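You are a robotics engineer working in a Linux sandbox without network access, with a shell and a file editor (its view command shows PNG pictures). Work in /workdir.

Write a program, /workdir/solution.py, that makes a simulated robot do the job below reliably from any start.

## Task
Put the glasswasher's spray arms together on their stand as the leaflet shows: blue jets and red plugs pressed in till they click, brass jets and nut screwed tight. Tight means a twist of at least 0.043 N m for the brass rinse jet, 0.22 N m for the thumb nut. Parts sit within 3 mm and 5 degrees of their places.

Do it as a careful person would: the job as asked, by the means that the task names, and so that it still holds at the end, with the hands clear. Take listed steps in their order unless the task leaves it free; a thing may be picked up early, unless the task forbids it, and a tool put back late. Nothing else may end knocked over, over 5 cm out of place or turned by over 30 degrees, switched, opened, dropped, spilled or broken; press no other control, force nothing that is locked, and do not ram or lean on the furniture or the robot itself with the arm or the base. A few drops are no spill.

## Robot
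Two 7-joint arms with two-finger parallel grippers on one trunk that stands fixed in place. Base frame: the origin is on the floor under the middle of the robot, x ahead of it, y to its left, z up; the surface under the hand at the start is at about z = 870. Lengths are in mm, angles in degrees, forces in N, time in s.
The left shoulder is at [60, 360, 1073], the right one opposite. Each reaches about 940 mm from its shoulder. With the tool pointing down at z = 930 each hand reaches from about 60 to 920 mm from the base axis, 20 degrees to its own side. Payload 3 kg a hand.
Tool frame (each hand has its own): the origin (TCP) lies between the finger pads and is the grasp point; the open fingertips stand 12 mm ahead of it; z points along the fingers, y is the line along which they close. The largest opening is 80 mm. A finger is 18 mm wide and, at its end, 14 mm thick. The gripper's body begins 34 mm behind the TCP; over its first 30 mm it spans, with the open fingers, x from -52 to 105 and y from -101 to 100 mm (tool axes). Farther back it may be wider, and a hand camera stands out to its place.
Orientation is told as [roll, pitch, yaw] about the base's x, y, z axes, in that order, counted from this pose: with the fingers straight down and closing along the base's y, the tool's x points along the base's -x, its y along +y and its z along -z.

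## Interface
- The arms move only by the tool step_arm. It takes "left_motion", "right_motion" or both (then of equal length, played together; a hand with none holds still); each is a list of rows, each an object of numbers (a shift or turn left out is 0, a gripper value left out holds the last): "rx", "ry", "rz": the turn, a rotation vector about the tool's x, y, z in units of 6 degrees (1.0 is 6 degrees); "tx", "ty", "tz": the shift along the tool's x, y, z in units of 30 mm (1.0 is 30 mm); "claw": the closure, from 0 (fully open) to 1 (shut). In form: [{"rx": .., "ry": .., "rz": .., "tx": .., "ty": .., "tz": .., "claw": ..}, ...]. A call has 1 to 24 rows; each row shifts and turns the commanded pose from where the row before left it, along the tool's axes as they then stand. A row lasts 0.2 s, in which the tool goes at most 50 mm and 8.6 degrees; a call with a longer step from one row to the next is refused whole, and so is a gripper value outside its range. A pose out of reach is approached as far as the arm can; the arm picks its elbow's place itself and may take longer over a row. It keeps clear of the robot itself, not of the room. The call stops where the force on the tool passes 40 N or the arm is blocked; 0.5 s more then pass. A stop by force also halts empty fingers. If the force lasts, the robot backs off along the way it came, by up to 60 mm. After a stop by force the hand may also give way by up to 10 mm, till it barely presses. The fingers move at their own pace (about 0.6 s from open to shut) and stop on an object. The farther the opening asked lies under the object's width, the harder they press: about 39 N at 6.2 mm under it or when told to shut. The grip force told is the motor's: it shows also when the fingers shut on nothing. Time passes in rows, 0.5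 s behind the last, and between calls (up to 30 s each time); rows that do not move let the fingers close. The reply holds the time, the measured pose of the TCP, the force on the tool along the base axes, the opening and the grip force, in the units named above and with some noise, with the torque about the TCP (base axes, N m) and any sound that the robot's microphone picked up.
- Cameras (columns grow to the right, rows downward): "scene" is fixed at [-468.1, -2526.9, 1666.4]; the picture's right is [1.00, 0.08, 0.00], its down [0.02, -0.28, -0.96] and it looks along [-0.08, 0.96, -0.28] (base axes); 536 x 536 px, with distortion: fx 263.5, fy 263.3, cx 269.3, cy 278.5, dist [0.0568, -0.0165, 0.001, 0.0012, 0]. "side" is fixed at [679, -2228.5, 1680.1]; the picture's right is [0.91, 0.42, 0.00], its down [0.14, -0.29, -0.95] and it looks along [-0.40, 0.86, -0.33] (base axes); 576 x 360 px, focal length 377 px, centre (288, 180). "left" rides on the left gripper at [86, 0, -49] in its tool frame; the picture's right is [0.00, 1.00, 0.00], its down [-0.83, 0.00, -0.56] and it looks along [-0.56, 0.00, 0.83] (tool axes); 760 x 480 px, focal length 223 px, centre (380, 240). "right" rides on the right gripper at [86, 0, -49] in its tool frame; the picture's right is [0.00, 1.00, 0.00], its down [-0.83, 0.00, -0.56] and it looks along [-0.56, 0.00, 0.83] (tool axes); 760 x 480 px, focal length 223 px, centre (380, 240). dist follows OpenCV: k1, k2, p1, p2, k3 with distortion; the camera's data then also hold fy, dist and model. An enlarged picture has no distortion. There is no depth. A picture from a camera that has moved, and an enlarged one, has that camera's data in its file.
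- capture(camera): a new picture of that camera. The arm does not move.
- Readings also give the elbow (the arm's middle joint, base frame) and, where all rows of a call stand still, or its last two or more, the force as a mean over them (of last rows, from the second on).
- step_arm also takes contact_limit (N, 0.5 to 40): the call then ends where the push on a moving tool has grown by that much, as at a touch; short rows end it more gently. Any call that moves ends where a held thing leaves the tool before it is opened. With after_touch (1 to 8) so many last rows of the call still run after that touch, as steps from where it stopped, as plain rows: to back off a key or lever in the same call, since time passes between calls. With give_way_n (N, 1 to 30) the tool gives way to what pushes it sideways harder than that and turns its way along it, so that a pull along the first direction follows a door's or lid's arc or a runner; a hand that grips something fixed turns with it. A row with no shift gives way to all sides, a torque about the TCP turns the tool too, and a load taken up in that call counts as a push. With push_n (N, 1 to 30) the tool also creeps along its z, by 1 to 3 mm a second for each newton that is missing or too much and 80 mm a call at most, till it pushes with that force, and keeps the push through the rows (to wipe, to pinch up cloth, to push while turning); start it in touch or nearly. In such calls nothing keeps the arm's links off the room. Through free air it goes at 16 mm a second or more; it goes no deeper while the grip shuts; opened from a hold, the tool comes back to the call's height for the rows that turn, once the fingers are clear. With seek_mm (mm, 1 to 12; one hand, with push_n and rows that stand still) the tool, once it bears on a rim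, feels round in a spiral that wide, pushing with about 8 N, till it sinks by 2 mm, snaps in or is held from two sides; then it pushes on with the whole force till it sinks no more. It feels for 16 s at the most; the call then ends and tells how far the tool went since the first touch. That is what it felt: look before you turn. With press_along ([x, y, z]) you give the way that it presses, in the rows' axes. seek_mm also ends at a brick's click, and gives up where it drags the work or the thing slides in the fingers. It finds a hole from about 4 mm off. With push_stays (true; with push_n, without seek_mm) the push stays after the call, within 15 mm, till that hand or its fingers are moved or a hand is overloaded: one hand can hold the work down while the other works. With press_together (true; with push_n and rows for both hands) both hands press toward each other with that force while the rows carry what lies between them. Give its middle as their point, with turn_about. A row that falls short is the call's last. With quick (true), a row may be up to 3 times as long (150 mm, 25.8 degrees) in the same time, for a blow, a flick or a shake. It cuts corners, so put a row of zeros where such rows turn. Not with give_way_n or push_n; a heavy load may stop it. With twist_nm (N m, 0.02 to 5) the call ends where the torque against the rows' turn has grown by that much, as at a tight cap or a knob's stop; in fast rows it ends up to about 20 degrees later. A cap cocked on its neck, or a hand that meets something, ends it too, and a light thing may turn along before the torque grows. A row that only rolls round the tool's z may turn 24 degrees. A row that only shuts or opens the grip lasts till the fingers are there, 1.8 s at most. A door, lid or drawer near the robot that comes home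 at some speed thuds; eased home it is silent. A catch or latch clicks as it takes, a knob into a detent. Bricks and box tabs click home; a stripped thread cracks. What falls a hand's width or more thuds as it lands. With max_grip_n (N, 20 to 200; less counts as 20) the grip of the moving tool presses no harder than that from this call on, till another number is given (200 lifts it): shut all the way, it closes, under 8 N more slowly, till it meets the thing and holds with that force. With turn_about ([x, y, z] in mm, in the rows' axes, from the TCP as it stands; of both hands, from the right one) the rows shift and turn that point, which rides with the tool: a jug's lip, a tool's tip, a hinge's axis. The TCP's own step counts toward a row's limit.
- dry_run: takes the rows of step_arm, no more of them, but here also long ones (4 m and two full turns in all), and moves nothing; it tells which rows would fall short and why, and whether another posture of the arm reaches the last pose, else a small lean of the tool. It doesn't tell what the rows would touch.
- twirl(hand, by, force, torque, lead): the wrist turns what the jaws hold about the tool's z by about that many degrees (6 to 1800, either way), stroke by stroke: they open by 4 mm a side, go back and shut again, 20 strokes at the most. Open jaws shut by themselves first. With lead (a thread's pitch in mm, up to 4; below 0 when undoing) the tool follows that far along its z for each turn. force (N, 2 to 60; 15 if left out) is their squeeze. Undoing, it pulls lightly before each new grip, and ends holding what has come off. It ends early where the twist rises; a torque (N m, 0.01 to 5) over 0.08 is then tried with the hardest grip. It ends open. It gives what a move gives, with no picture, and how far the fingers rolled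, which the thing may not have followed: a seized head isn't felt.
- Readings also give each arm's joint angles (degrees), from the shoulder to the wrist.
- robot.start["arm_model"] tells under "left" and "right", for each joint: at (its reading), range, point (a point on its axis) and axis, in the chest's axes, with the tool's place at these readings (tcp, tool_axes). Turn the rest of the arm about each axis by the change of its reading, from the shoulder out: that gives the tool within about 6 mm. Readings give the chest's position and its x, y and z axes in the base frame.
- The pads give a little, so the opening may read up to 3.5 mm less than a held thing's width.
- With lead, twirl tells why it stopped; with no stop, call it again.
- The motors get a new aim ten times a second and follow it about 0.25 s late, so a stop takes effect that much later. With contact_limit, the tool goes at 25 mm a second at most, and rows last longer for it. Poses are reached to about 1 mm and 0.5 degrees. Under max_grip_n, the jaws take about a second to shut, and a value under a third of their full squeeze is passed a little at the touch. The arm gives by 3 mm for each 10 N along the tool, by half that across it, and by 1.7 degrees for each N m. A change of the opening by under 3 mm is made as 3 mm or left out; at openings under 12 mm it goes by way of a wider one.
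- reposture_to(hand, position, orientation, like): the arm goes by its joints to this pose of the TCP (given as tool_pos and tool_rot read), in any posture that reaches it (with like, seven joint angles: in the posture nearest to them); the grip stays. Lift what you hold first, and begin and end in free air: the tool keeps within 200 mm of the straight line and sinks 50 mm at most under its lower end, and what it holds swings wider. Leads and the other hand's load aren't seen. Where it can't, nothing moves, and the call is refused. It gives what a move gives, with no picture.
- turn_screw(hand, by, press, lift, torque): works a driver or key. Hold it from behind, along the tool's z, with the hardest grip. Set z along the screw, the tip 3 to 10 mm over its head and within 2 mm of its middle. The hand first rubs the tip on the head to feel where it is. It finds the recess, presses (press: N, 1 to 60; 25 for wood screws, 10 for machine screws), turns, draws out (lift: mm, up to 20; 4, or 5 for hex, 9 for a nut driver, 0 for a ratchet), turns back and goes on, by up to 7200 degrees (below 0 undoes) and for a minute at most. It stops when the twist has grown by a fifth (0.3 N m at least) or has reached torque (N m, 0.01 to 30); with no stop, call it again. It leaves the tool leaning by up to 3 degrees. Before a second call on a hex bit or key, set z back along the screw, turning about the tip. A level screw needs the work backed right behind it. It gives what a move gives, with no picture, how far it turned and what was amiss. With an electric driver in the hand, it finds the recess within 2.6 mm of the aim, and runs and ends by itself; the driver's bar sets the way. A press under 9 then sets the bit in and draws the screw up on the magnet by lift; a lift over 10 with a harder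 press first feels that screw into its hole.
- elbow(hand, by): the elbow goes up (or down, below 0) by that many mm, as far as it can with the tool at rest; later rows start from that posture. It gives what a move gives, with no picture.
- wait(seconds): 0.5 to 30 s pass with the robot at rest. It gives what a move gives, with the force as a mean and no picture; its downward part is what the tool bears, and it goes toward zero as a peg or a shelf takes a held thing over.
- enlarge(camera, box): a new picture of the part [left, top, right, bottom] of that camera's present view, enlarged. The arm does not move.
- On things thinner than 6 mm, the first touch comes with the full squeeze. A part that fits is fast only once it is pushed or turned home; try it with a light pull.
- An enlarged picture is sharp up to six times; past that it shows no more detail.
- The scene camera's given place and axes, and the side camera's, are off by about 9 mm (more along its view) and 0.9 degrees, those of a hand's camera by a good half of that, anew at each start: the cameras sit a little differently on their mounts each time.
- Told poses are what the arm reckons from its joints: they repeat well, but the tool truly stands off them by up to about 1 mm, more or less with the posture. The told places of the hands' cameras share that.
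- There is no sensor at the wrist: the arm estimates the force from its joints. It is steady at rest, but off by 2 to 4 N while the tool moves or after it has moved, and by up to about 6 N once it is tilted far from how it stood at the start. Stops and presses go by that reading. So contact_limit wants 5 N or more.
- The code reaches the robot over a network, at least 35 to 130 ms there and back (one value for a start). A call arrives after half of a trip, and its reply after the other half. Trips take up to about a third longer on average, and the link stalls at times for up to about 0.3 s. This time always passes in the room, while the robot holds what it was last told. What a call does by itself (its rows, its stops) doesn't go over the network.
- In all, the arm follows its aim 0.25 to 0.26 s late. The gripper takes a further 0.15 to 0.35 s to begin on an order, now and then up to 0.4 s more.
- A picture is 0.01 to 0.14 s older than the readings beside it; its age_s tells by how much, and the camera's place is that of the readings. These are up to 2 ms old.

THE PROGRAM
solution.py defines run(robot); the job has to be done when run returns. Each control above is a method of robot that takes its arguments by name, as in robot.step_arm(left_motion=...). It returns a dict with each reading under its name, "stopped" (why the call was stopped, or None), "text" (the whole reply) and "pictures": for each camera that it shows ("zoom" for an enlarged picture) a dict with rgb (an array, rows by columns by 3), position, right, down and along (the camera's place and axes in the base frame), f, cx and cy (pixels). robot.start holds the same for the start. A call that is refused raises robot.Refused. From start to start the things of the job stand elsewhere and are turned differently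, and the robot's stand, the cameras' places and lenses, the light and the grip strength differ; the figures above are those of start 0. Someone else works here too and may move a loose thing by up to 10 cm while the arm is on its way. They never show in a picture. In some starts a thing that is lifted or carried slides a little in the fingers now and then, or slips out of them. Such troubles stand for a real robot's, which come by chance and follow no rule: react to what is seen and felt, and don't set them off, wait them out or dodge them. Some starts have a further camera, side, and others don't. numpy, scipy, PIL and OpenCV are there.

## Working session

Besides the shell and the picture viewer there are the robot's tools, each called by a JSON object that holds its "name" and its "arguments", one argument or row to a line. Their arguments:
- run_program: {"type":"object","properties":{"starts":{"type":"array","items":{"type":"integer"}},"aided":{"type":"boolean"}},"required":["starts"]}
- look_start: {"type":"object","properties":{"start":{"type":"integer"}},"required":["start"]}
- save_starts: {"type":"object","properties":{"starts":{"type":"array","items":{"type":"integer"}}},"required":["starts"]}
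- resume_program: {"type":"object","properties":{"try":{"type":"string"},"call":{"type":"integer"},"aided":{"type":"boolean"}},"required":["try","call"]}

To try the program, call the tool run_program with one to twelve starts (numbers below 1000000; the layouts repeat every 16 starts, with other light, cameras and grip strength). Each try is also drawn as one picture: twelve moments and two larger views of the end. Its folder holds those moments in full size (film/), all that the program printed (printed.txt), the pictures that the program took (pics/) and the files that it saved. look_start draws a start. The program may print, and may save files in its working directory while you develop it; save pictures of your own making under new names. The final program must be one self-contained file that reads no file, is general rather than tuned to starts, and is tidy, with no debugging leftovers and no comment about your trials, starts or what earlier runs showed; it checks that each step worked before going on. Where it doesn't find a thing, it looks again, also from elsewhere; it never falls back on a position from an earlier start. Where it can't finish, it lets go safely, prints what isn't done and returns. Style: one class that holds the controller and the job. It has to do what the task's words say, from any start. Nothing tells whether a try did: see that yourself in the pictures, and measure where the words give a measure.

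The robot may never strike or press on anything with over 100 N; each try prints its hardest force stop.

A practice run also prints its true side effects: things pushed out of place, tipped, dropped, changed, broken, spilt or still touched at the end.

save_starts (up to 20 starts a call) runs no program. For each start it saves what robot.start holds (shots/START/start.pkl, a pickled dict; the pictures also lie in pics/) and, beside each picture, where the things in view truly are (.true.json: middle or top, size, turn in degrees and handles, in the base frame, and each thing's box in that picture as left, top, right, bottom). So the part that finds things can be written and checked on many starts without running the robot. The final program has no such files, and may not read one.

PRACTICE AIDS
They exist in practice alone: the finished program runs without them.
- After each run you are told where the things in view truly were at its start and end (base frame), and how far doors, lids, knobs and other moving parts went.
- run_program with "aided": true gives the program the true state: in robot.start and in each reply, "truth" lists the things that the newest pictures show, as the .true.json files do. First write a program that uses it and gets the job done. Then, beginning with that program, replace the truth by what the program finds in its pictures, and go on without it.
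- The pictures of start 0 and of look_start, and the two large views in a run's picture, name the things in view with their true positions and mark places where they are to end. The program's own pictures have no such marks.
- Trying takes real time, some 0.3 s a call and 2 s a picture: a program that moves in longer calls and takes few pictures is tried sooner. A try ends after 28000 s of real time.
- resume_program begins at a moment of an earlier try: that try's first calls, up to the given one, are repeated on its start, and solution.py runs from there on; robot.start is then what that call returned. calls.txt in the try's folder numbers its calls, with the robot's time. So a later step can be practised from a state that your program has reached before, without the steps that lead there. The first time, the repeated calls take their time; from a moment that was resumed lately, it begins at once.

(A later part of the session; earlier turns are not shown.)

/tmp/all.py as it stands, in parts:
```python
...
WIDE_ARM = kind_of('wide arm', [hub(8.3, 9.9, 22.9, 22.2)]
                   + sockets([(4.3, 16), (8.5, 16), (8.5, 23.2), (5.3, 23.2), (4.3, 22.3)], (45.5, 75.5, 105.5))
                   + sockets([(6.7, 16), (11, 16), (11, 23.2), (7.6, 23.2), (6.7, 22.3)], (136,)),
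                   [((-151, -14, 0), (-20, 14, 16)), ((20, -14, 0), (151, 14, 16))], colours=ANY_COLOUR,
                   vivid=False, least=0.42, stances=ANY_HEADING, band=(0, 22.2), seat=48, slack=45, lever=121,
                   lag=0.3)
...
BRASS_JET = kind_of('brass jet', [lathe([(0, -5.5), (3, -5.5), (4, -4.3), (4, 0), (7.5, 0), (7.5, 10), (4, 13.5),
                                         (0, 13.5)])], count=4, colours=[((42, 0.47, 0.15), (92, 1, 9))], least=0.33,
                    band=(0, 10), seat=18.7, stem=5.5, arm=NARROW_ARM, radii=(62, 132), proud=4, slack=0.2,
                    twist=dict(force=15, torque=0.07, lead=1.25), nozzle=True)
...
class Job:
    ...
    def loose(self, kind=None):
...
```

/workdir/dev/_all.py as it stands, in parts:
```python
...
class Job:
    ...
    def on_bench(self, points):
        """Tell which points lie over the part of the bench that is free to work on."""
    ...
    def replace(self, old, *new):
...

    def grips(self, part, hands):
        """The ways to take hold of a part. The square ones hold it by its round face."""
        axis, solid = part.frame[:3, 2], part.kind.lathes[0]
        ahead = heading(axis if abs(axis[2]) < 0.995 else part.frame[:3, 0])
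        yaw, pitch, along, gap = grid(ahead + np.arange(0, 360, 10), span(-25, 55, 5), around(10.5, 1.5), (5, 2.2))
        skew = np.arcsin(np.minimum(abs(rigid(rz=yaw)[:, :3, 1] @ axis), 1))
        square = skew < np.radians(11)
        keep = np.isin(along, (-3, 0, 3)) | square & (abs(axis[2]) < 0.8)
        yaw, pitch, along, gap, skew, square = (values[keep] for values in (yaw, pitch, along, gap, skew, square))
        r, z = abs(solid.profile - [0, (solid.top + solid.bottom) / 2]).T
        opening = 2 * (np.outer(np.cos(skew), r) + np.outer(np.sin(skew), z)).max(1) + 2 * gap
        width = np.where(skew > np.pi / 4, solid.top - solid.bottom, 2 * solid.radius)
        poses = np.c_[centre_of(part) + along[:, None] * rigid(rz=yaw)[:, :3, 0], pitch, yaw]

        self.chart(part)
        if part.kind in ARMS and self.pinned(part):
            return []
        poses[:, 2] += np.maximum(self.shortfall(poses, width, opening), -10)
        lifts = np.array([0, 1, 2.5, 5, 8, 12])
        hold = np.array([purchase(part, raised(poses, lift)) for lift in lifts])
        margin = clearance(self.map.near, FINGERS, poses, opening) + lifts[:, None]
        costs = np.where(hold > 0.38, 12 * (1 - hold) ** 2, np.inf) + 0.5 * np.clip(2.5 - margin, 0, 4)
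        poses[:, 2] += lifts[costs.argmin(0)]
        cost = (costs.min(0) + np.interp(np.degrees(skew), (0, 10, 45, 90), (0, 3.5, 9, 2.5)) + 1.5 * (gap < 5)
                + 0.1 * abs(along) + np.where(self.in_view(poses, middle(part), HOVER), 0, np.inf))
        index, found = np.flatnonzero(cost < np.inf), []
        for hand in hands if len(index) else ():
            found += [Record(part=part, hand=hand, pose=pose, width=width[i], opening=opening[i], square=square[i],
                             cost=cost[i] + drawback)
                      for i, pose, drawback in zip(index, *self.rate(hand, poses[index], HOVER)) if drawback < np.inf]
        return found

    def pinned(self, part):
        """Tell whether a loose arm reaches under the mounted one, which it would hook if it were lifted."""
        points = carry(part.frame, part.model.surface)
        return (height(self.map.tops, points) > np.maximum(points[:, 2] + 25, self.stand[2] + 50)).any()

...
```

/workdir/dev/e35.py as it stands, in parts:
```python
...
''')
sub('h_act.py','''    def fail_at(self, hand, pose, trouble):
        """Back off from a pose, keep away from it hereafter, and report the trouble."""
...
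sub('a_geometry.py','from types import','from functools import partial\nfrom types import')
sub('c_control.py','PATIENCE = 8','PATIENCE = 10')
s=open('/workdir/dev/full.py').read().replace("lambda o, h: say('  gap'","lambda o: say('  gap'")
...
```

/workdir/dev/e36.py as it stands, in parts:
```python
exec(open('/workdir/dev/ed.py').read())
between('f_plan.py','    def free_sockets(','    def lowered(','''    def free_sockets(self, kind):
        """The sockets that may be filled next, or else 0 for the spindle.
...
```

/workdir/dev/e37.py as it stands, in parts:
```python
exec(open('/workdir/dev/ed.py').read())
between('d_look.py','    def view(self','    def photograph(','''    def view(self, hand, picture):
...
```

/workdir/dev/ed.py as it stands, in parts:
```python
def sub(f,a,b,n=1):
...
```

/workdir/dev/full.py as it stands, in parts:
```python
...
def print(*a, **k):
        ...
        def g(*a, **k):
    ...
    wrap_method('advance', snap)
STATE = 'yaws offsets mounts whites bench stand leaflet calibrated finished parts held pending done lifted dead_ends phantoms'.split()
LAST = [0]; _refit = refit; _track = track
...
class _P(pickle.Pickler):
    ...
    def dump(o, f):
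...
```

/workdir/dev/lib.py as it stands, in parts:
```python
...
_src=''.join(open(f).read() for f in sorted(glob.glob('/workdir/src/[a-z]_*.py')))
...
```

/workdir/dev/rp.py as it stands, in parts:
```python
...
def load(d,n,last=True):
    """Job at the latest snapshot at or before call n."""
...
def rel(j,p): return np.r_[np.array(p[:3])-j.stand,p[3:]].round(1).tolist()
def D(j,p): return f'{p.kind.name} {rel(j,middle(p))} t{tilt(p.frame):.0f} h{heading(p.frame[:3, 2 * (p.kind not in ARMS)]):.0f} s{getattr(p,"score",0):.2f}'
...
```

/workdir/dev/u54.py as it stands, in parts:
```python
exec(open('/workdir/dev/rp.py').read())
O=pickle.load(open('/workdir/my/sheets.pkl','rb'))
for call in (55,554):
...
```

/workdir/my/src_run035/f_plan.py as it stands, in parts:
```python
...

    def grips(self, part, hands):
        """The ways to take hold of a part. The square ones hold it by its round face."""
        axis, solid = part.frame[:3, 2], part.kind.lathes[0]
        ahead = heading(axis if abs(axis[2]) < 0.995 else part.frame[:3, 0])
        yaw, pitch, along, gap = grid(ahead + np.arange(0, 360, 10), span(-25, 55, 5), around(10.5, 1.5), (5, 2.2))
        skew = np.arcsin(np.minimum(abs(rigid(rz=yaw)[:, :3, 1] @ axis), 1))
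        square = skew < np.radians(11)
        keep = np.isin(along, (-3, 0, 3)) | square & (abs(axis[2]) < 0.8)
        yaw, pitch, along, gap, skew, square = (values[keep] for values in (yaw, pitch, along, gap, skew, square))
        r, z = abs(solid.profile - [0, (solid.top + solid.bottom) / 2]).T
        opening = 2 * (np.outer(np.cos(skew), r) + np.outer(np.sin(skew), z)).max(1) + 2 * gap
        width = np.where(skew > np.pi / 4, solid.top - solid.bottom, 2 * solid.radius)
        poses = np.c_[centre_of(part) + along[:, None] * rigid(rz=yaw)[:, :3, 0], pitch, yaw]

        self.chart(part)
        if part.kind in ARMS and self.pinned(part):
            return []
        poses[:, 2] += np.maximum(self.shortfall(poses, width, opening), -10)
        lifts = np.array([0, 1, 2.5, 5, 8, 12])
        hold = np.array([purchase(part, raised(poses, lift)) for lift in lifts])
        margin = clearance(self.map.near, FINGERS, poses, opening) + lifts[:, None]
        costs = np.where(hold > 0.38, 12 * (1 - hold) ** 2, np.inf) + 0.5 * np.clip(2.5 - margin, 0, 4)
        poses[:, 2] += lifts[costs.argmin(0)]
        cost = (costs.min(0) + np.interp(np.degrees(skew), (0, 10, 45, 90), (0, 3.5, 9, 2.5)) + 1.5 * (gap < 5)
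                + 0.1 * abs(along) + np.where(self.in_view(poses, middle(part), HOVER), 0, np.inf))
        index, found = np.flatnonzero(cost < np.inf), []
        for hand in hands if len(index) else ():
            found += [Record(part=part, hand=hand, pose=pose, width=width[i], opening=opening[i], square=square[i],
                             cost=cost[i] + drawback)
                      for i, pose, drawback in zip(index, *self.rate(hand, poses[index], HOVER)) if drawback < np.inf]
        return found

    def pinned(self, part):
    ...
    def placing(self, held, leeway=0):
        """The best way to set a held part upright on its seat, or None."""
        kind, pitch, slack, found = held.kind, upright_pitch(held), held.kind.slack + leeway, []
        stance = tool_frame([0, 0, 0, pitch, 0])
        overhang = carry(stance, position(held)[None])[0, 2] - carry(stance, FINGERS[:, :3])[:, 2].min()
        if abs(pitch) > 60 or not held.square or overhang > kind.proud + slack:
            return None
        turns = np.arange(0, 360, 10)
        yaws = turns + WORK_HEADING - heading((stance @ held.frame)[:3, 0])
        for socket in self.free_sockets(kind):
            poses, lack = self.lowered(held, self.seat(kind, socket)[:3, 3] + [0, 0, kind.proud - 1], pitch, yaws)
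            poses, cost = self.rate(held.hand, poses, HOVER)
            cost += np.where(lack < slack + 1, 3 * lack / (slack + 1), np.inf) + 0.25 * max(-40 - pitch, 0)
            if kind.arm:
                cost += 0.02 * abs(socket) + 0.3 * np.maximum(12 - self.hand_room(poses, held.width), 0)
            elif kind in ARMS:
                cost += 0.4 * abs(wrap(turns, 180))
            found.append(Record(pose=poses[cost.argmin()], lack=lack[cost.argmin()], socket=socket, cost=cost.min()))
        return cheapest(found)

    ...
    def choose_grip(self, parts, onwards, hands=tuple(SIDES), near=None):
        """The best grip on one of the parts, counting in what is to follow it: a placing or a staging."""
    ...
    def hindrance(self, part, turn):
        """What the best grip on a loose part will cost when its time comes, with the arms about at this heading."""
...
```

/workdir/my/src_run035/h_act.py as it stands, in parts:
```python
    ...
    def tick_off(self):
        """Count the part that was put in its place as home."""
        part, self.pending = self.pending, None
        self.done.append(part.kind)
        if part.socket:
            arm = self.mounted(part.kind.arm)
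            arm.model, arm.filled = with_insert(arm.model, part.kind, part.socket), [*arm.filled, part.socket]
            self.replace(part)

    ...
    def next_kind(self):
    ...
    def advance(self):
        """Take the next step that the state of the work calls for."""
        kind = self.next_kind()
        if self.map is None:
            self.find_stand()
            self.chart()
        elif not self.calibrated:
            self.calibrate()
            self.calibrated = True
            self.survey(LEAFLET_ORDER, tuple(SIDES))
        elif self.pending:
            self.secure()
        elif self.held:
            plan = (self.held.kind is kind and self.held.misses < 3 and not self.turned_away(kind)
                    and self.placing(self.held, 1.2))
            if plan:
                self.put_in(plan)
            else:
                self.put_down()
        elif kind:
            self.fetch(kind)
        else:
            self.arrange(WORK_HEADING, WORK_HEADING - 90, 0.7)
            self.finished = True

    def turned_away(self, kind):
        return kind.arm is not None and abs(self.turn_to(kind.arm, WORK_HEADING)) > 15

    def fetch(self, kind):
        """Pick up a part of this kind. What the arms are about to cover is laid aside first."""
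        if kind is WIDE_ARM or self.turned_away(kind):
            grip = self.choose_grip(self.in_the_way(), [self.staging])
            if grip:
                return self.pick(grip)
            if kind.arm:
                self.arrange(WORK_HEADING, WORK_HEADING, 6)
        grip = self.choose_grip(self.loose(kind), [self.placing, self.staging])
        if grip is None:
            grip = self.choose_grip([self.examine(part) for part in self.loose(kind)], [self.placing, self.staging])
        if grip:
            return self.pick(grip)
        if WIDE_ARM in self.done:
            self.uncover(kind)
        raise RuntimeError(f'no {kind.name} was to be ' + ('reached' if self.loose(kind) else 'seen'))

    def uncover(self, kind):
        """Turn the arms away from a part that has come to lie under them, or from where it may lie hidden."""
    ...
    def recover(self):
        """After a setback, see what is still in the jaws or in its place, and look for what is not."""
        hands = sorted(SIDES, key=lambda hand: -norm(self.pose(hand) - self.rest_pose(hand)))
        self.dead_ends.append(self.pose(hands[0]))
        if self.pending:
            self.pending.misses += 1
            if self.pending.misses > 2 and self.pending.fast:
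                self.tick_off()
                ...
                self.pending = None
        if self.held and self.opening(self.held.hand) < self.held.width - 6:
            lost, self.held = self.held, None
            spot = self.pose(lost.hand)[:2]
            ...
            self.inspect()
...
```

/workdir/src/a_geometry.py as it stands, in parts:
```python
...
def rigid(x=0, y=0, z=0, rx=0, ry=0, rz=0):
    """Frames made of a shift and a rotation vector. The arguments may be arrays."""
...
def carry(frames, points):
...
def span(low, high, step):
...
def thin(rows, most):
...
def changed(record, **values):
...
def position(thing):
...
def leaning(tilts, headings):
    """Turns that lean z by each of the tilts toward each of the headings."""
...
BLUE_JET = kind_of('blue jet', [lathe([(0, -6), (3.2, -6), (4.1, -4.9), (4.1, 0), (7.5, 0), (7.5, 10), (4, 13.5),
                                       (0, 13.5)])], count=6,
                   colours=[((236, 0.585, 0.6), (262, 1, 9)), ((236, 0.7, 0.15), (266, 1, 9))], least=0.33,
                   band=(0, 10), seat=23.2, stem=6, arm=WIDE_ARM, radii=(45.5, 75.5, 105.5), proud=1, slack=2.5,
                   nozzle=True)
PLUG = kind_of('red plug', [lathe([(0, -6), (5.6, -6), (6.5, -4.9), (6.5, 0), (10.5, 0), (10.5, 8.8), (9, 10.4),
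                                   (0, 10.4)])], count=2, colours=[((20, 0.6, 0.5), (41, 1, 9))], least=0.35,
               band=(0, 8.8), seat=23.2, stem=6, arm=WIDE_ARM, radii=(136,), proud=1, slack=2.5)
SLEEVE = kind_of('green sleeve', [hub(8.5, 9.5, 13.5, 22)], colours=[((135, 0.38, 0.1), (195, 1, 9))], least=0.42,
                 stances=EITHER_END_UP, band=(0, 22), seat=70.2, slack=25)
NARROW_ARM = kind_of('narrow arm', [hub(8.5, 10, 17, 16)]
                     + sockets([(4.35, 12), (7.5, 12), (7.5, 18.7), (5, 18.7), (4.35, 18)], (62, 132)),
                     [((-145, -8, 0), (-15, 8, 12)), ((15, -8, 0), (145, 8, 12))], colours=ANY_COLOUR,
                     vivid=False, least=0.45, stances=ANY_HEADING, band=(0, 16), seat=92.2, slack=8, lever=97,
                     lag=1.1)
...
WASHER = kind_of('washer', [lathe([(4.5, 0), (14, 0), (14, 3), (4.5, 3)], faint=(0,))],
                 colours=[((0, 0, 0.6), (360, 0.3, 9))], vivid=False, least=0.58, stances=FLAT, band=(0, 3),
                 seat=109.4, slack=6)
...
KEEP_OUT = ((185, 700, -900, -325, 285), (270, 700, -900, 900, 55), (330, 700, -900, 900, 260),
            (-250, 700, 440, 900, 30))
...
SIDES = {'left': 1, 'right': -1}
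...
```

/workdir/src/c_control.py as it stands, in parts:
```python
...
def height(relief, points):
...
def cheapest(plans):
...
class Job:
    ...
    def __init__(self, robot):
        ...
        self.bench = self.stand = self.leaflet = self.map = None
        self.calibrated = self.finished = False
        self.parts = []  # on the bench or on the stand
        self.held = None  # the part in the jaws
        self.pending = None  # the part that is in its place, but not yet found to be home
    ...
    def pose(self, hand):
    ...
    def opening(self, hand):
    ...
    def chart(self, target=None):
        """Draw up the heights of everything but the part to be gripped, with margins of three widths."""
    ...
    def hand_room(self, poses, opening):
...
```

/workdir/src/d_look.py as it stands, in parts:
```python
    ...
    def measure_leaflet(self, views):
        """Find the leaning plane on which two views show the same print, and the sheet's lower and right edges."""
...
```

```bash
cd /workdir; export OMP_NUM_THREADS=1; cat > /tmp/e.py <<'EOF'
exec(open('/workdir/dev/ed.py').read())
sub('h_act.py','''        elif self.held:
            plan = (''','''        elif self.dropped():
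            raise RuntimeError(f'the {self.held.kind.name} has slipped out')
        elif self.held:
            plan = (''')
sub('h_act.py','''    def turned_away(self, kind):''','''    def dropped(self):
        return self.held and self.opening(self.held.hand) < self.held.width - 6

    def turned_away(self, kind):''')
sub('h_act.py','''        if self.held and self.opening(self.held.hand) < self.held.width - 6:
''','''        if self.dropped():
''')
sub('f_plan.py','''            if kind.arm:
                cost += 0.02 * abs(socket) + 0.3 * np.maximum(12 - self.hand_room(poses, held.width), 0)
''','''            if kind.arm:
                cost += 0.02 * abs(socket) + 0.3 * np.maximum(12 - self.hand_room(poses, held.width), 0)
                cost += np.maximum(np.roll(lack, 1), np.roll(lack, -1)) > slack + 2.6
''')
EOF
python /tmp/e.py; cat > dev/u58.py <<'EOF'
exec(open('/workdir/dev/rp.py').read())
# parts slid in a random direction till they touch something
run=sys.argv[1]; j=load(run,60); rng=np.random.default_rng(int(sys.argv[2])); kind={'b':BLUE_JET,'p':PLUG}[sys.argv[3]]
j.measure_leaflet(pickle.load(open('/workdir/my/sheets.pkl','rb'))[run][2])
base=[p for p in j.parts if p.kind in (NARROW_ARM,PLUG,SLEEVE,WASHER) and p.kind is not kind]; out=[]; t0=time.time(); j.parts=base
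K0=KEEP_OUT; KEEP_OUT=((207,310,-409,-342,250),(290,700,-900,900,50)); L0=j.leaflet
j.leaflet=changed(L0,frame=rigid(2)@L0.frame); j.chart(); true=cv2.erode(j.map.close,np.ones((3,3))); ground=j.map.ground; KEEP_OUT=K0; j.leaflet=L0
print(j.stand,rel(j,position(L0)))
while time.time()-t0<float(sys.argv[4]):
    xy=j.stand[:2]+[rng.uniform(-150,190),rng.uniform(-330,380)]; st=leaning([90],[rng.uniform(0,360)])[0]@rigid(z=-np.mean(kind.band)); a=rng.uniform(0,7); way=np.array([np.cos(a),np.sin(a)])
    S=carry(st,thin(kind.surface,500)); last=None
    for k in range(250):
        q=xy+k*way; g=height(ground,np.r_[q,0]); at_=np.r_[q,g-S[:,2].min()]; pts=S+at_
        if last is not None and g<last[2]-9: # rolls off an edge: goes on till it is clear of it
            if (pts[:,2]-height(true,pts)).min()<-0.3: continue
        if g>j.stand[2]+5 or (pts[:,2]-height(true,pts)).min()<-0.3: break
        last=at_
    else: continue
    if last is None or not j.on_bench(last): continue
    p=Record(kind=kind,model=kind,frame=rigid(*last)@st,fitted=False,stagings=0,score=1); j.parts=base+[p]
    c=min((g.cost for g in j.grips(p,SIDES)),default=np.inf); out.append((p.frame,c))
    if c==np.inf: print('no grip',D(j,p),flush=True)
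print(len(out),sum(o[1]==np.inf for o in out)); pickle.dump([o[0] for o in out if o[1]==np.inf],open(f'/workdir/my/nogrip_{run}_{sys.argv[3]}.pkl','wb'))
EOF
(python dev/u58.py 035_start73 1 b 200 > /tmp/mc1.txt 2>&1 &) ; python dev/u58.py 035_start64 2 b 200 > /tmp/mc2.txt 2>&1; sleep 5; cat /tmp/mc1.txt /tmp/mc2.txt
```

```text
[605.21 -24.88 877.92] [213.5, 0.0, -8.0]
no grip blue jet [221.7, 418.6, -0.5] t90 h52 s1.00
no grip blue jet [207.4, -20.7, -0.5] t90 h-148 s1.00
no grip blue jet [210.3, -10.1, -0.5] t90 h75 s1.00
no grip blue jet [213.7, 159.1, -0.5] t90 h-142 s1.00
no grip blue jet [215.0, 162.4, -0.5] t90 h42 s1.00
no grip blue jet [214.5, 140.3, -0.5] t90 h24 s1.00
no grip blue jet [210.6, -24.3, -0.5] t90 h95 s1.00
no grip blue jet [216.6, 250.6, -0.5] t90 h53 s1.00
no grip blue jet [198.0, -338.8, -0.5] t90 h113 s1.00
no grip blue jet [213.3, 112.5, -0.5] t90 h67 s1.00
no grip blue jet [214.7, 218.2, -0.5] t90 h139 s1.00
no grip blue jet [212.0, 44.4, -0.5] t90 h95 s1.00
no grip blue jet [220.0, 320.8, -0.5] t90 h-88 s1.00
no grip blue jet [210.6, 55.3, -0.5] t90 h-117 s1.00
no grip blue jet [214.7, 146.3, -0.5] t90 h-75 s1.00
no grip blue jet [220.9, 347.1, -0.5] t90 h-75 s1.00
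no grip blue jet [204.8, -217.5, -0.5] t90 h174 s1.00
no grip blue jet [197.2, -371.6, -0.5] t90 h-113 s1.00
no grip blue jet [220.2, 343.1, -0.5] t90 h71 s1.00
no grip blue jet [213.0, 80.7, -0.5] t90 h-84 s1.00
no grip blue jet [215.2, 169.4, -0.5] t90 h-60 s1.00
no grip blue jet [215.9, 271.2, -0.5] t90 h-155 s1.00
no grip blue jet [116.5, -211.4, 7.5] t90 h132 s1.00
no grip blue jet [220.0, 301.2, -0.5] t90 h102 s1.00
no grip blue jet [154.7, -201.2, 7.5] t90 h-41 s1.00
no grip blue jet [228.6, -332.4, -0.5] t90 h21 s1.00
no grip blue jet [210.8, 7.1, -0.5] t90 h-102 s1.00
no grip blue jet [215.3, 181.3, -0.5] t90 h64 s1.00
no grip blue jet [153.9, -310.1, 7.5] t90 h47 s1.00
no grip blue jet [215.8, 176.8, -0.5] t90 h-105 s1.00
no grip blue jet [219.5, 320.4, -0.5] t90 h58 s1.00
no grip blue jet [223.2, 403.2, -0.5] t90 h-96 s1.00
no grip blue jet [214.7, 161.6, -0.5] t90 h-65 s1.00
no grip blue jet [215.7, 178.5, -0.5] t90 h118 s1.00
no grip blue jet [218.9, 284.3, -0.5] t90 h79 s1.00
no grip blue jet [218.3, 287.3, -0.5] t90 h30 s1.00
265 36
[705.46  24.89 877.87] [195.5, 0.0, -8.0]
no grip blue jet [191.4, 284.3, -0.5] t90 h139 s1.00
no grip blue jet [192.7, 235.8, -0.5] t90 h126 s1.00
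no grip blue jet [191.0, -148.8, -0.5] t90 h59 s1.00
no grip blue jet [191.0, 76.7, -0.5] t90 h135 s1.00
no grip blue jet [193.2, 192.6, -0.5] t90 h-112 s1.00
no grip blue jet [116.8, -62.4, 7.5] t90 h-106 s1.00
no grip blue jet [192.6, 312.7, -0.5] t90 h64 s1.00
no grip blue jet [193.2, 174.0, -0.5] t90 h-103 s1.00
no grip blue jet [192.4, 50.3, -0.5] t90 h-68 s1.00
no grip blue jet [193.4, 307.3, -0.5] t90 h76 s1.00
no grip blue jet [189.8, -90.4, -0.5] t90 h-146 s1.00
no grip blue jet [193.9, 128.0, -0.5] t90 h86 s1.00
no grip blue jet [193.3, 181.0, -0.5] t90 h78 s1.00
no grip blue jet [194.0, 390.3, -0.5] t90 h115 s1.00
no grip blue jet [115.7, -62.5, 7.5] t90 h133 s1.00
no grip blue jet [191.3, 57.4, -0.5] t90 h133 s1.00
no grip blue jet [117.1, -92.8, 7.5] t90 h-64 s1.00
no grip blue jet [192.5, 283.8, -0.5] t90 h-38 s1.00
no grip blue jet [192.1, 17.5, -0.5] t90 h-5 s1.00
no grip blue jet [191.5, 248.1, -0.5] t90 h-142 s1.00
no grip blue jet [189.5, -14.4, -0.5] t90 h170 s1.00
no grip blue jet [192.8, 329.7, -0.5] t90 h-132 s1.00
no grip blue jet [190.0, 95.8, -0.5] t90 h-155 s1.00
no grip blue jet [192.9, 51.8, -0.5] t90 h-82 s1.00
no grip blue jet [193.8, 382.7, -0.5] t90 h-34 s1.00
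no grip blue jet [193.0, 338.3, -0.5] t90 h-103 s1.00
no grip blue jet [194.1, 125.5, -0.5] t90 h-97 s1.00
no grip blue jet [213.2, -167.3, -0.5] t90 h90 s1.00
no grip blue jet [191.0, 337.4, -0.5] t90 h156 s1.00
no grip blue jet [192.6, 87.0, -0.5] t90 h-75 s1.00
no grip blue jet [193.1, 29.0, -0.5] t90 h94 s1.00
no grip blue jet [191.5, 339.3, -0.5] t90 h-146 s1.00
no grip blue jet [191.5, -0.1, -0.5] t90 h-8 s1.00
no grip blue jet [193.3, 115.0, -0.5] t90 h91 s1.00
no grip blue jet [113.2, -162.6, 7.5] t90 h100 s1.00
no grip blue jet [152.3, -208.2, 7.5] t90 h82 s1.00
no grip blue jet [190.0, -24.0, -0.5] t90 h179 s1.00
no grip blue jet [135.3, 368.4, -0.5] t90 h1 s1.00
no grip blue jet [189.6, -144.8, -0.5] t90 h-138 s1.00
no grip blue jet [118.1, -152.7, 7.5] t90 h-66 s1.00
no grip blue jet [192.1, 5.2, -0.5] t90 h123 s1.00
no grip blue jet [191.4, 80.6, -0.5] t90 h-114 s1.00
no grip blue jet [193.3, 366.6, -0.5] t90 h-127 s1.00
no grip blue jet [192.7, 228.3, -0.5] t90 h65 s1.00
no grip blue jet [192.2, 38.3, -0.5] t90 h-117 s1.00
no grip blue jet [119.0, -214.3, 7.5] t90 h-95 s1.00
no grip blue jet [192.3, 154.4, -0.5] t90 h24 s1.00
no grip blue jet [191.9, -16.8, -0.5] t90 h36 s1.00
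no grip blue jet [117.6, -55.8, 7.5] t90 h-106 s1.00
no grip blue jet [192.2, 3.7, -0.5] t90 h71 s1.00
no grip blue jet [154.1, -206.7, 7.5] t90 h47 s1.00
no grip blue jet [190.4, 145.6, -0.5] t90 h158 s1.00
no grip blue jet [196.8, -391.6, -0.5] t90 h36 s1.00
no grip blue jet [118.9, -144.9, 7.5] t90 h-99 s1.00
279 54
```

```bash
cd /workdir; export OMP_NUM_THREADS=1; cat > dev/u59.py <<'EOF'
exec(open('/workdir/dev/rp.py').read())
import inspect,textwrap
run=sys.argv[1]; j=load(run,60); kind=BLUE_JET
j.measure_leaflet(pickle.load(open('/workdir/my/sheets.pkl','rb'))[run][2])
base=[p for p in j.parts if p.kind in (NARROW_ARM,PLUG,SLEEVE,WASHER)]
F=pickle.load(open(f'/workdir/my/nogrip_{run}_b.pkl','rb'))[::2]
src=textwrap.dedent(_src[_src.index('    def grips('):_src.index('    def pinned(')])
V={'along6':[('(-3, 0, 3)','(-6, -3, 0, 3, 6)')],
   'along7.5':[('(-3, 0, 3)','(-7.5, -6, -4.5, -3, 0, 3, 4.5, 6, 7.5)')],
   'hold.15':[('(-3, 0, 3)','(-7.5, -6, -4.5, -3, 0, 3, 4.5, 6, 7.5)'),('hold > 0.38','hold > 0.15')],
   'view':[('(-3, 0, 3)','(-7.5, -6, -4.5, -3, 0, 3, 4.5, 6, 7.5)'),('hold > 0.38','hold > 0.15'),('HOVER), 0, np.inf','HOVER), 0, 5')],
   'pitch':[('(-3, 0, 3)','(-7.5, -6, -4.5, -3, 0, 3, 4.5, 6, 7.5)'),('hold > 0.38','hold > 0.15'),('span(-25, 55, 5)','span(-45, 55, 5)')]}
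fs={}
for name,subs in V.items():
    s=src
    for a,b in subs: assert a in s; s=s.replace(a,b)
    ns=dict(globals()); exec(s,ns); fs[name]=ns['grips']
for f in F:
    p=Record(kind=kind,model=kind,frame=f,fitted=False,stagings=0,score=1); j.parts=base+[p]; row=[]
    for name,g in fs.items():
        b=cheapest(g(j,p,SIDES)); row.append(f'{name}:'+(f'{b.cost:.0f}/p{b.pose[3]:.0f}' if b else '--'))
    print(D(j,p)[9:-6].ljust(34),*row,flush=True)
EOF
(python dev/u59.py 035_start73 > /tmp/mc1.txt 2>&1 &) ; python dev/u59.py 035_start64 > /tmp/mc2.txt 2>&1; cat /tmp/mc1.txt; echo; cat /tmp/mc2.txt
```

```text
[221.7, 418.6, -0.5] t90 h52       along6:-- along7.5:-- hold.15:-- view:-- pitch:--
[210.3, -10.1, -0.5] t90 h75       along6:16/p45 along7.5:10/p-15 hold.15:10/p-15 view:10/p-15 pitch:10/p-15
[215.0, 162.4, -0.5] t90 h42       along6:12/p-10 along7.5:12/p-10 hold.15:12/p-10 view:12/p-10 pitch:12/p-10
[210.6, -24.3, -0.5] t90 h95       along6:-- along7.5:-- hold.15:19/p-10 view:19/p-10 pitch:19/p-10
[198.0, -338.8, -0.5] t90 h113     along6:-- along7.5:-- hold.15:-- view:-- pitch:--
[214.7, 218.2, -0.5] t90 h139      along6:11/p-10 along7.5:11/p-10 hold.15:11/p-10 view:11/p-10 pitch:11/p-10
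[220.0, 320.8, -0.5] t90 h-88      along6:-- along7.5:6/p-10 hold.15:6/p-10 view:6/p-10 pitch:6/p-10
[214.7, 146.3, -0.5] t90 h-75      along6:-- along7.5:9/p-10 hold.15:9/p-10 view:9/p-10 pitch:9/p-10
[204.8, -217.5, -0.5] t90 h174     along6:-- along7.5:-- hold.15:17/p-5 view:17/p-5 pitch:17/p-5
[220.2, 343.1, -0.5] t90 h71       along6:8/p-10 along7.5:8/p-10 hold.15:8/p-10 view:8/p-10 pitch:8/p-10
[215.2, 169.4, -0.5] t90 h-60      along6:10/p-10 along7.5:10/p-10 hold.15:10/p-10 view:10/p-10 pitch:10/p-10
[116.5, -211.4, 7.5] t90 h132      along6:13/p10 along7.5:12/p0 hold.15:12/p0 view:12/p0 pitch:12/p0
[154.7, -201.2, 7.5] t90 h-41      along6:10/p0 along7.5:10/p0 hold.15:10/p0 view:10/p0 pitch:10/p0
[210.8, 7.1, -0.5] t90 h-102       along6:14/p45 along7.5:11/p-15 hold.15:11/p-15 view:11/p-15 pitch:11/p-15
[153.9, -310.1, 7.5] t90 h47       along6:-- along7.5:-- hold.15:-- view:-- pitch:--
[219.5, 320.4, -0.5] t90 h58       along6:10/p-10 along7.5:10/p-10 hold.15:10/p-10 view:10/p-10 pitch:10/p-10
[214.7, 161.6, -0.5] t90 h-65      along6:10/p-10 along7.5:9/p-10 hold.15:9/p-10 view:9/p-10 pitch:9/p-10
[218.9, 284.3, -0.5] t90 h79       along6:7/p-10 along7.5:7/p-10 hold.15:7/p-10 view:7/p-10 pitch:7/p-10

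[191.4, 284.3, -0.5] t90 h139      along6:16/p30 along7.5:13/p-20 hold.15:13/p-20 view:13/p-20 pitch:13/p-20
[191.0, -148.8, -0.5] t90 h59      along6:16/p35 along7.5:16/p35 hold.15:16/p35 view:16/p35 pitch:16/p35
[193.2, 192.6, -0.5] t90 h-112     along6:-- along7.5:13/p30 hold.15:13/p30 view:13/p30 pitch:13/p30
[192.6, 312.7, -0.5] t90 h64       along6:21/p35 along7.5:21/p35 hold.15:19/p30 view:19/p30 pitch:19/p30
[192.4, 50.3, -0.5] t90 h-68       along6:17/p45 along7.5:17/p45 hold.15:17/p45 view:17/p45 pitch:17/p45
[189.8, -90.4, -0.5] t90 h-146     along6:20/p40 along7.5:20/p40 hold.15:20/p40 view:20/p40 pitch:20/p40
[193.3, 181.0, -0.5] t90 h78       along6:20/p40 along7.5:14/p30 hold.15:14/p30 view:14/p30 pitch:14/p30
[115.7, -62.5, 7.5] t90 h133       along6:12/p-20 along7.5:12/p-20 hold.15:12/p-20 view:12/p-20 pitch:12/p-20
[117.1, -92.8, 7.5] t90 h-64       along6:10/p-15 along7.5:9/p-15 hold.15:9/p-15 view:9/p-15 pitch:9/p-15
[192.1, 17.5, -0.5] t90 h-5        along6:-- along7.5:-- hold.15:15/p45 view:15/p45 pitch:15/p45
[189.5, -14.4, -0.5] t90 h170      along6:-- along7.5:-- hold.15:-- view:-- pitch:--
[190.0, 95.8, -0.5] t90 h-155      along6:15/p40 along7.5:15/p40 hold.15:15/p40 view:15/p40 pitch:15/p40
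[193.8, 382.7, -0.5] t90 h-34      along6:17/p-20 along7.5:17/p-20 hold.15:15/p-25 view:15/p-25 pitch:15/p-25
[194.1, 125.5, -0.5] t90 h-97      along6:-- along7.5:-- hold.15:-- view:-- pitch:--
[191.0, 337.4, -0.5] t90 h156      along6:12/p-25 along7.5:12/p-25 hold.15:12/p-25 view:12/p-25 pitch:12/p-25
[193.1, 29.0, -0.5] t90 h94        along6:-- along7.5:-- hold.15:-- view:-- pitch:--
[191.5, -0.1, -0.5] t90 h-8        along6:-- along7.5:-- hold.15:-- view:-- pitch:--
[113.2, -162.6, 7.5] t90 h100      along6:9/p-10 along7.5:7/p-10 hold.15:7/p-10 view:7/p-10 pitch:7/p-10
[190.0, -24.0, -0.5] t90 h179      along6:-- along7.5:-- hold.15:-- view:-- pitch:--
[189.6, -144.8, -0.5] t90 h-138    along6:16/p35 along7.5:15/p35 hold.15:15/p35 view:15/p35 pitch:15/p35
[192.1, 5.2, -0.5] t90 h123        along6:-- along7.5:-- hold.15:-- view:-- pitch:--
[193.3, 366.6, -0.5] t90 h-127     along6:-- along7.5:16/p-25 hold.15:16/p-25 view:16/p-25 pitch:16/p-25
[192.2, 38.3, -0.5] t90 h-117      along6:-- along7.5:20/p45 hold.15:20/p45 view:20/p45 pitch:20/p45
[192.3, 154.4, -0.5] t90 h24       along6:20/p45 along7.5:19/p40 hold.15:17/p35 view:17/p35 pitch:17/p35
[117.6, -55.8, 7.5] t90 h-106      along6:16/p-10 along7.5:10/p20 hold.15:10/p20 view:10/p20 pitch:10/p20
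[154.1, -206.7, 7.5] t90 h47       along6:15/p-20 along7.5:15/p-20 hold.15:15/p-20 view:15/p-20 pitch:15/p-20
[196.8, -391.6, -0.5] t90 h36      along6:-- along7.5:-- hold.15:-- view:-- pitch:--
```

```bash
cd /workdir; export OMP_NUM_THREADS=1; cat > /tmp/e.py <<'EOF'
exec(open('/workdir/dev/ed.py').read())
sub('f_plan.py','''    def grips(self, part, hands):
        """The ways to take hold of a part. The square ones hold it by its round face."""
''','''    def grips(self, part, hands, daring=False):
        """The ways to take hold of a part. The square ones hold it by its round face.

        Daring ones, with the very edges of the pads, are the last resort for a part that is hemmed in.
        """
''')
sub('f_plan.py','''keep = np.isin(along, (-3, 0, 3)) | square & (abs(axis[2]) < 0.8)''','''keep = np.isin(along, (-3, 0, 3)) | square & (abs(axis[2]) < 0.8) | daring''')
sub('f_plan.py','''        costs = np.where(hold > 0.38, 12 * (1 - hold) ** 2, np.inf) + 0.5 * np.clip(2.5 - margin, 0, 4)
''','''        costs = (np.where(hold > (0.15 if daring else 0.38), 12 * (1 - hold) ** 2, np.inf)
                 + 0.5 * np.clip(2.5 - margin, 0, 4) + 10 * daring)
''')
sub('f_plan.py','''if drawback < np.inf]
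        return found
''','''if drawback < np.inf]
        return self.grips(part, hands, True) if self.hemmed_in and not (found or daring) else found
''')
sub('c_control.py','''        self.calibrated = self.finished = False
''','''        self.calibrated = self.finished = False
        self.hemmed_in = False  # whether the next part has turned out to offer no good grip
''')
sub('h_act.py','''        if WIDE_ARM in self.done:
            self.uncover(kind)
''','''        self.hemmed_in = bool(self.loose(kind))
        if WIDE_ARM in self.done:
            self.uncover(kind)
''')
sub('h_act.py','''        part, self.pending = self.pending, None
        self.done.append(part.kind)
''','''        part, self.pending, self.hemmed_in = self.pending, None, False
        self.done.append(part.kind)
''')
EOF
python /tmp/e.py; sed -i "s/STATE = 'yaws/STATE = 'hemmed_in yaws/" dev/full.py; cat src/[a-z]_*.py > /tmp/all.py; python dev/lint.py; awk 'length>120' /tmp/all.py
cat > dev/u60.py <<'EOF'
exec(open('/workdir/dev/rp.py').read())
run=sys.argv[1]; j=load(run,int(sys.argv[2])); kind=BRASS_JET
j.measure_leaflet(pickle.load(open('/workdir/my/sheets.pkl','rb'))[run][2]); print([p.kind.name for p in j.parts if p.fitted],j.next_kind().name)
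base=[p for p in j.parts if p.kind is not kind]; j.hemmed_in=True
F=pickle.load(open(f'/workdir/my/nogrip_{run}_b.pkl','rb'))[1::3]
for f in F:
    p=Record(kind=kind,model=kind,frame=f,fitted=False,stagings=0,score=1); j.parts=base+[p]; t=time.time()
    g=j.choose_grip([p],[j.placing,j.staging]); t=time.time()-t
    print(D(j,p)[9:-6].ljust(34),g and (g.hand,rel(j,g.pose),round(float(g.cost))),f'{t:.0f}s', '' if g else [round(float(j.hindrance(p,a))) if j.hindrance(p,a)<1e9 else '-' for a in (135,45,180)],flush=True)
EOF
(python dev/u60.py 035_start73 554 > /tmp/mc1.txt 2>&1 &) ; python dev/u60.py 035_start64 600 > /tmp/mc2.txt 2>&1; cat /tmp/mc1.txt; echo; cat /tmp/mc2.txt
```

```text
unused method __init__
unused global run
['white ring', 'wide arm', 'green sleeve', 'narrow arm'] brass jet
 [207.4, -20.7, -0.5] t90 h-148    ('right', [200.8, -20.4, 7.8, -15.0, 2.2], 35) 3s 
 [215.0, 162.4, -0.5] t90 h42      ('left', [208.2, 161.5, 7.3, -10.0, 2.0], 36) 3s 
 [216.6, 250.6, -0.5] t90 h53      ('left', [208.6, 250.7, 6.8, -15.0, -7.3], 35) 3s 
 [214.7, 218.2, -0.5] t90 h139     ('left', [209.5, 217.6, 7.3, -10.0, -0.7], 37) 4s 
 [210.6, 55.3, -0.5] t90 h-117     ('left', [202.2, 57.3, 7.3, -20.0, -7.1], 34) 3s 
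 [204.8, -217.5, -0.5] t90 h174    ('right', [205.8, -217.6, 7.5, 0.0, -6.3], 14) 2s 
 [213.0, 80.7, -0.5] t90 h-84      ('left', [205.4, 82.3, 6.8, -15.0, -4.4], 31) 2s 
 [116.5, -211.4, 7.5] t90 h132     ('right', [117.2, -212.1, 15.5, 0.0, -47.6], 15) 4s 
 [228.6, -332.4, -0.5] t90 h21     None 2s ['-', '-', '-']
 [153.9, -310.1, 7.5] t90 h47      ('right', [153.2, -310.8, 18.0, -25.0, -42.6], 19) 1s 
 [223.2, 403.2, -0.5] t90 h-96     None 2s ['-', '-', '-']
 [218.9, 284.3, -0.5] t90 h79      ('left', [212.8, 283.4, 6.3, -10.0, -0.5], 31) 3s 

['white ring', 'wide arm', 'green sleeve', 'narrow arm'] brass jet
 [192.7, 235.8, -0.5] t90 h126     ('left', [185.8, 234.2, 9.0, 40.0, -174.4], 50) 3s 
 [193.2, 192.6, -0.5] t90 h-112    None 2s [23, 27, 23]
 [193.2, 174.0, -0.5] t90 h-103    None 2s [28, '-', 28]
 [189.8, -90.4, -0.5] t90 h-146    None 2s ['-', '-', '-']
 [194.0, 390.3, -0.5] t90 h115     ('left', [184.0, 388.4, 7.3, -20.0, 5.1], 35) 2s 
 [117.1, -92.8, 7.5] t90 h-64      ('right', [118.8, -89.8, 17.3, -15.0, 46.1], 22) 1s 
 [191.5, 248.1, -0.5] t90 h-142    ('left', [186.3, 248.9, 8.0, -20.0, -1.6], 39) 2s 
 [190.0, 95.8, -0.5] t90 h-155     None 2s ['-', '-', '-']
 [193.0, 338.3, -0.5] t90 h-103    ('left', [187.3, 339.6, 9.1, -25.0, -3.3], 36) 2s 
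 [191.0, 337.4, -0.5] t90 h156     ('left', [187.4, 337.3, 10.2, -20.0, -4.2], 38) 2s 
 [191.5, 339.3, -0.5] t90 h-146    ('left', [186.3, 339.4, 9.1, -20.0, 4.4], 38) 2s 
 [113.2, -162.6, 7.5] t90 h100     ('right', [113.3, -163.6, 16.8, -10.0, 10.2], 18) 1s 
 [135.3, 368.4, -0.5] t90 h1       None 2s ['-', '-', '-']
 [192.1, 5.2, -0.5] t90 h123       None 2s ['-', '-', '-']
 [192.7, 228.3, -0.5] t90 h65      ('left', [186.3, 226.9, 9.9, 40.0, -175.1], 50) 2s 
 [192.3, 154.4, -0.5] t90 h24      None 2s [29, '-', 26]
 [192.2, 3.7, -0.5] t90 h71        None 2s ['-', '-', '-']
 [196.8, -391.6, -0.5] t90 h36     None 2s ['-', '-', '-']
```

```bash
cd /workdir; cat src/[a-z]_*.py > /tmp/all.py; python dev/lint.py; awk 'length>120' /tmp/all.py; wc /tmp/all.py; ls; free -m
```

```text
unused method __init__
unused global run
  1898  12053 100807 /tmp/all.py
__pycache__
dev
my
pics
runs
shots
solution.py
src
start0
               total        used        free      shared  buff/cache   available
Mem:            3984         394        3101          13         738        3590
Swap:              0           0           0
```

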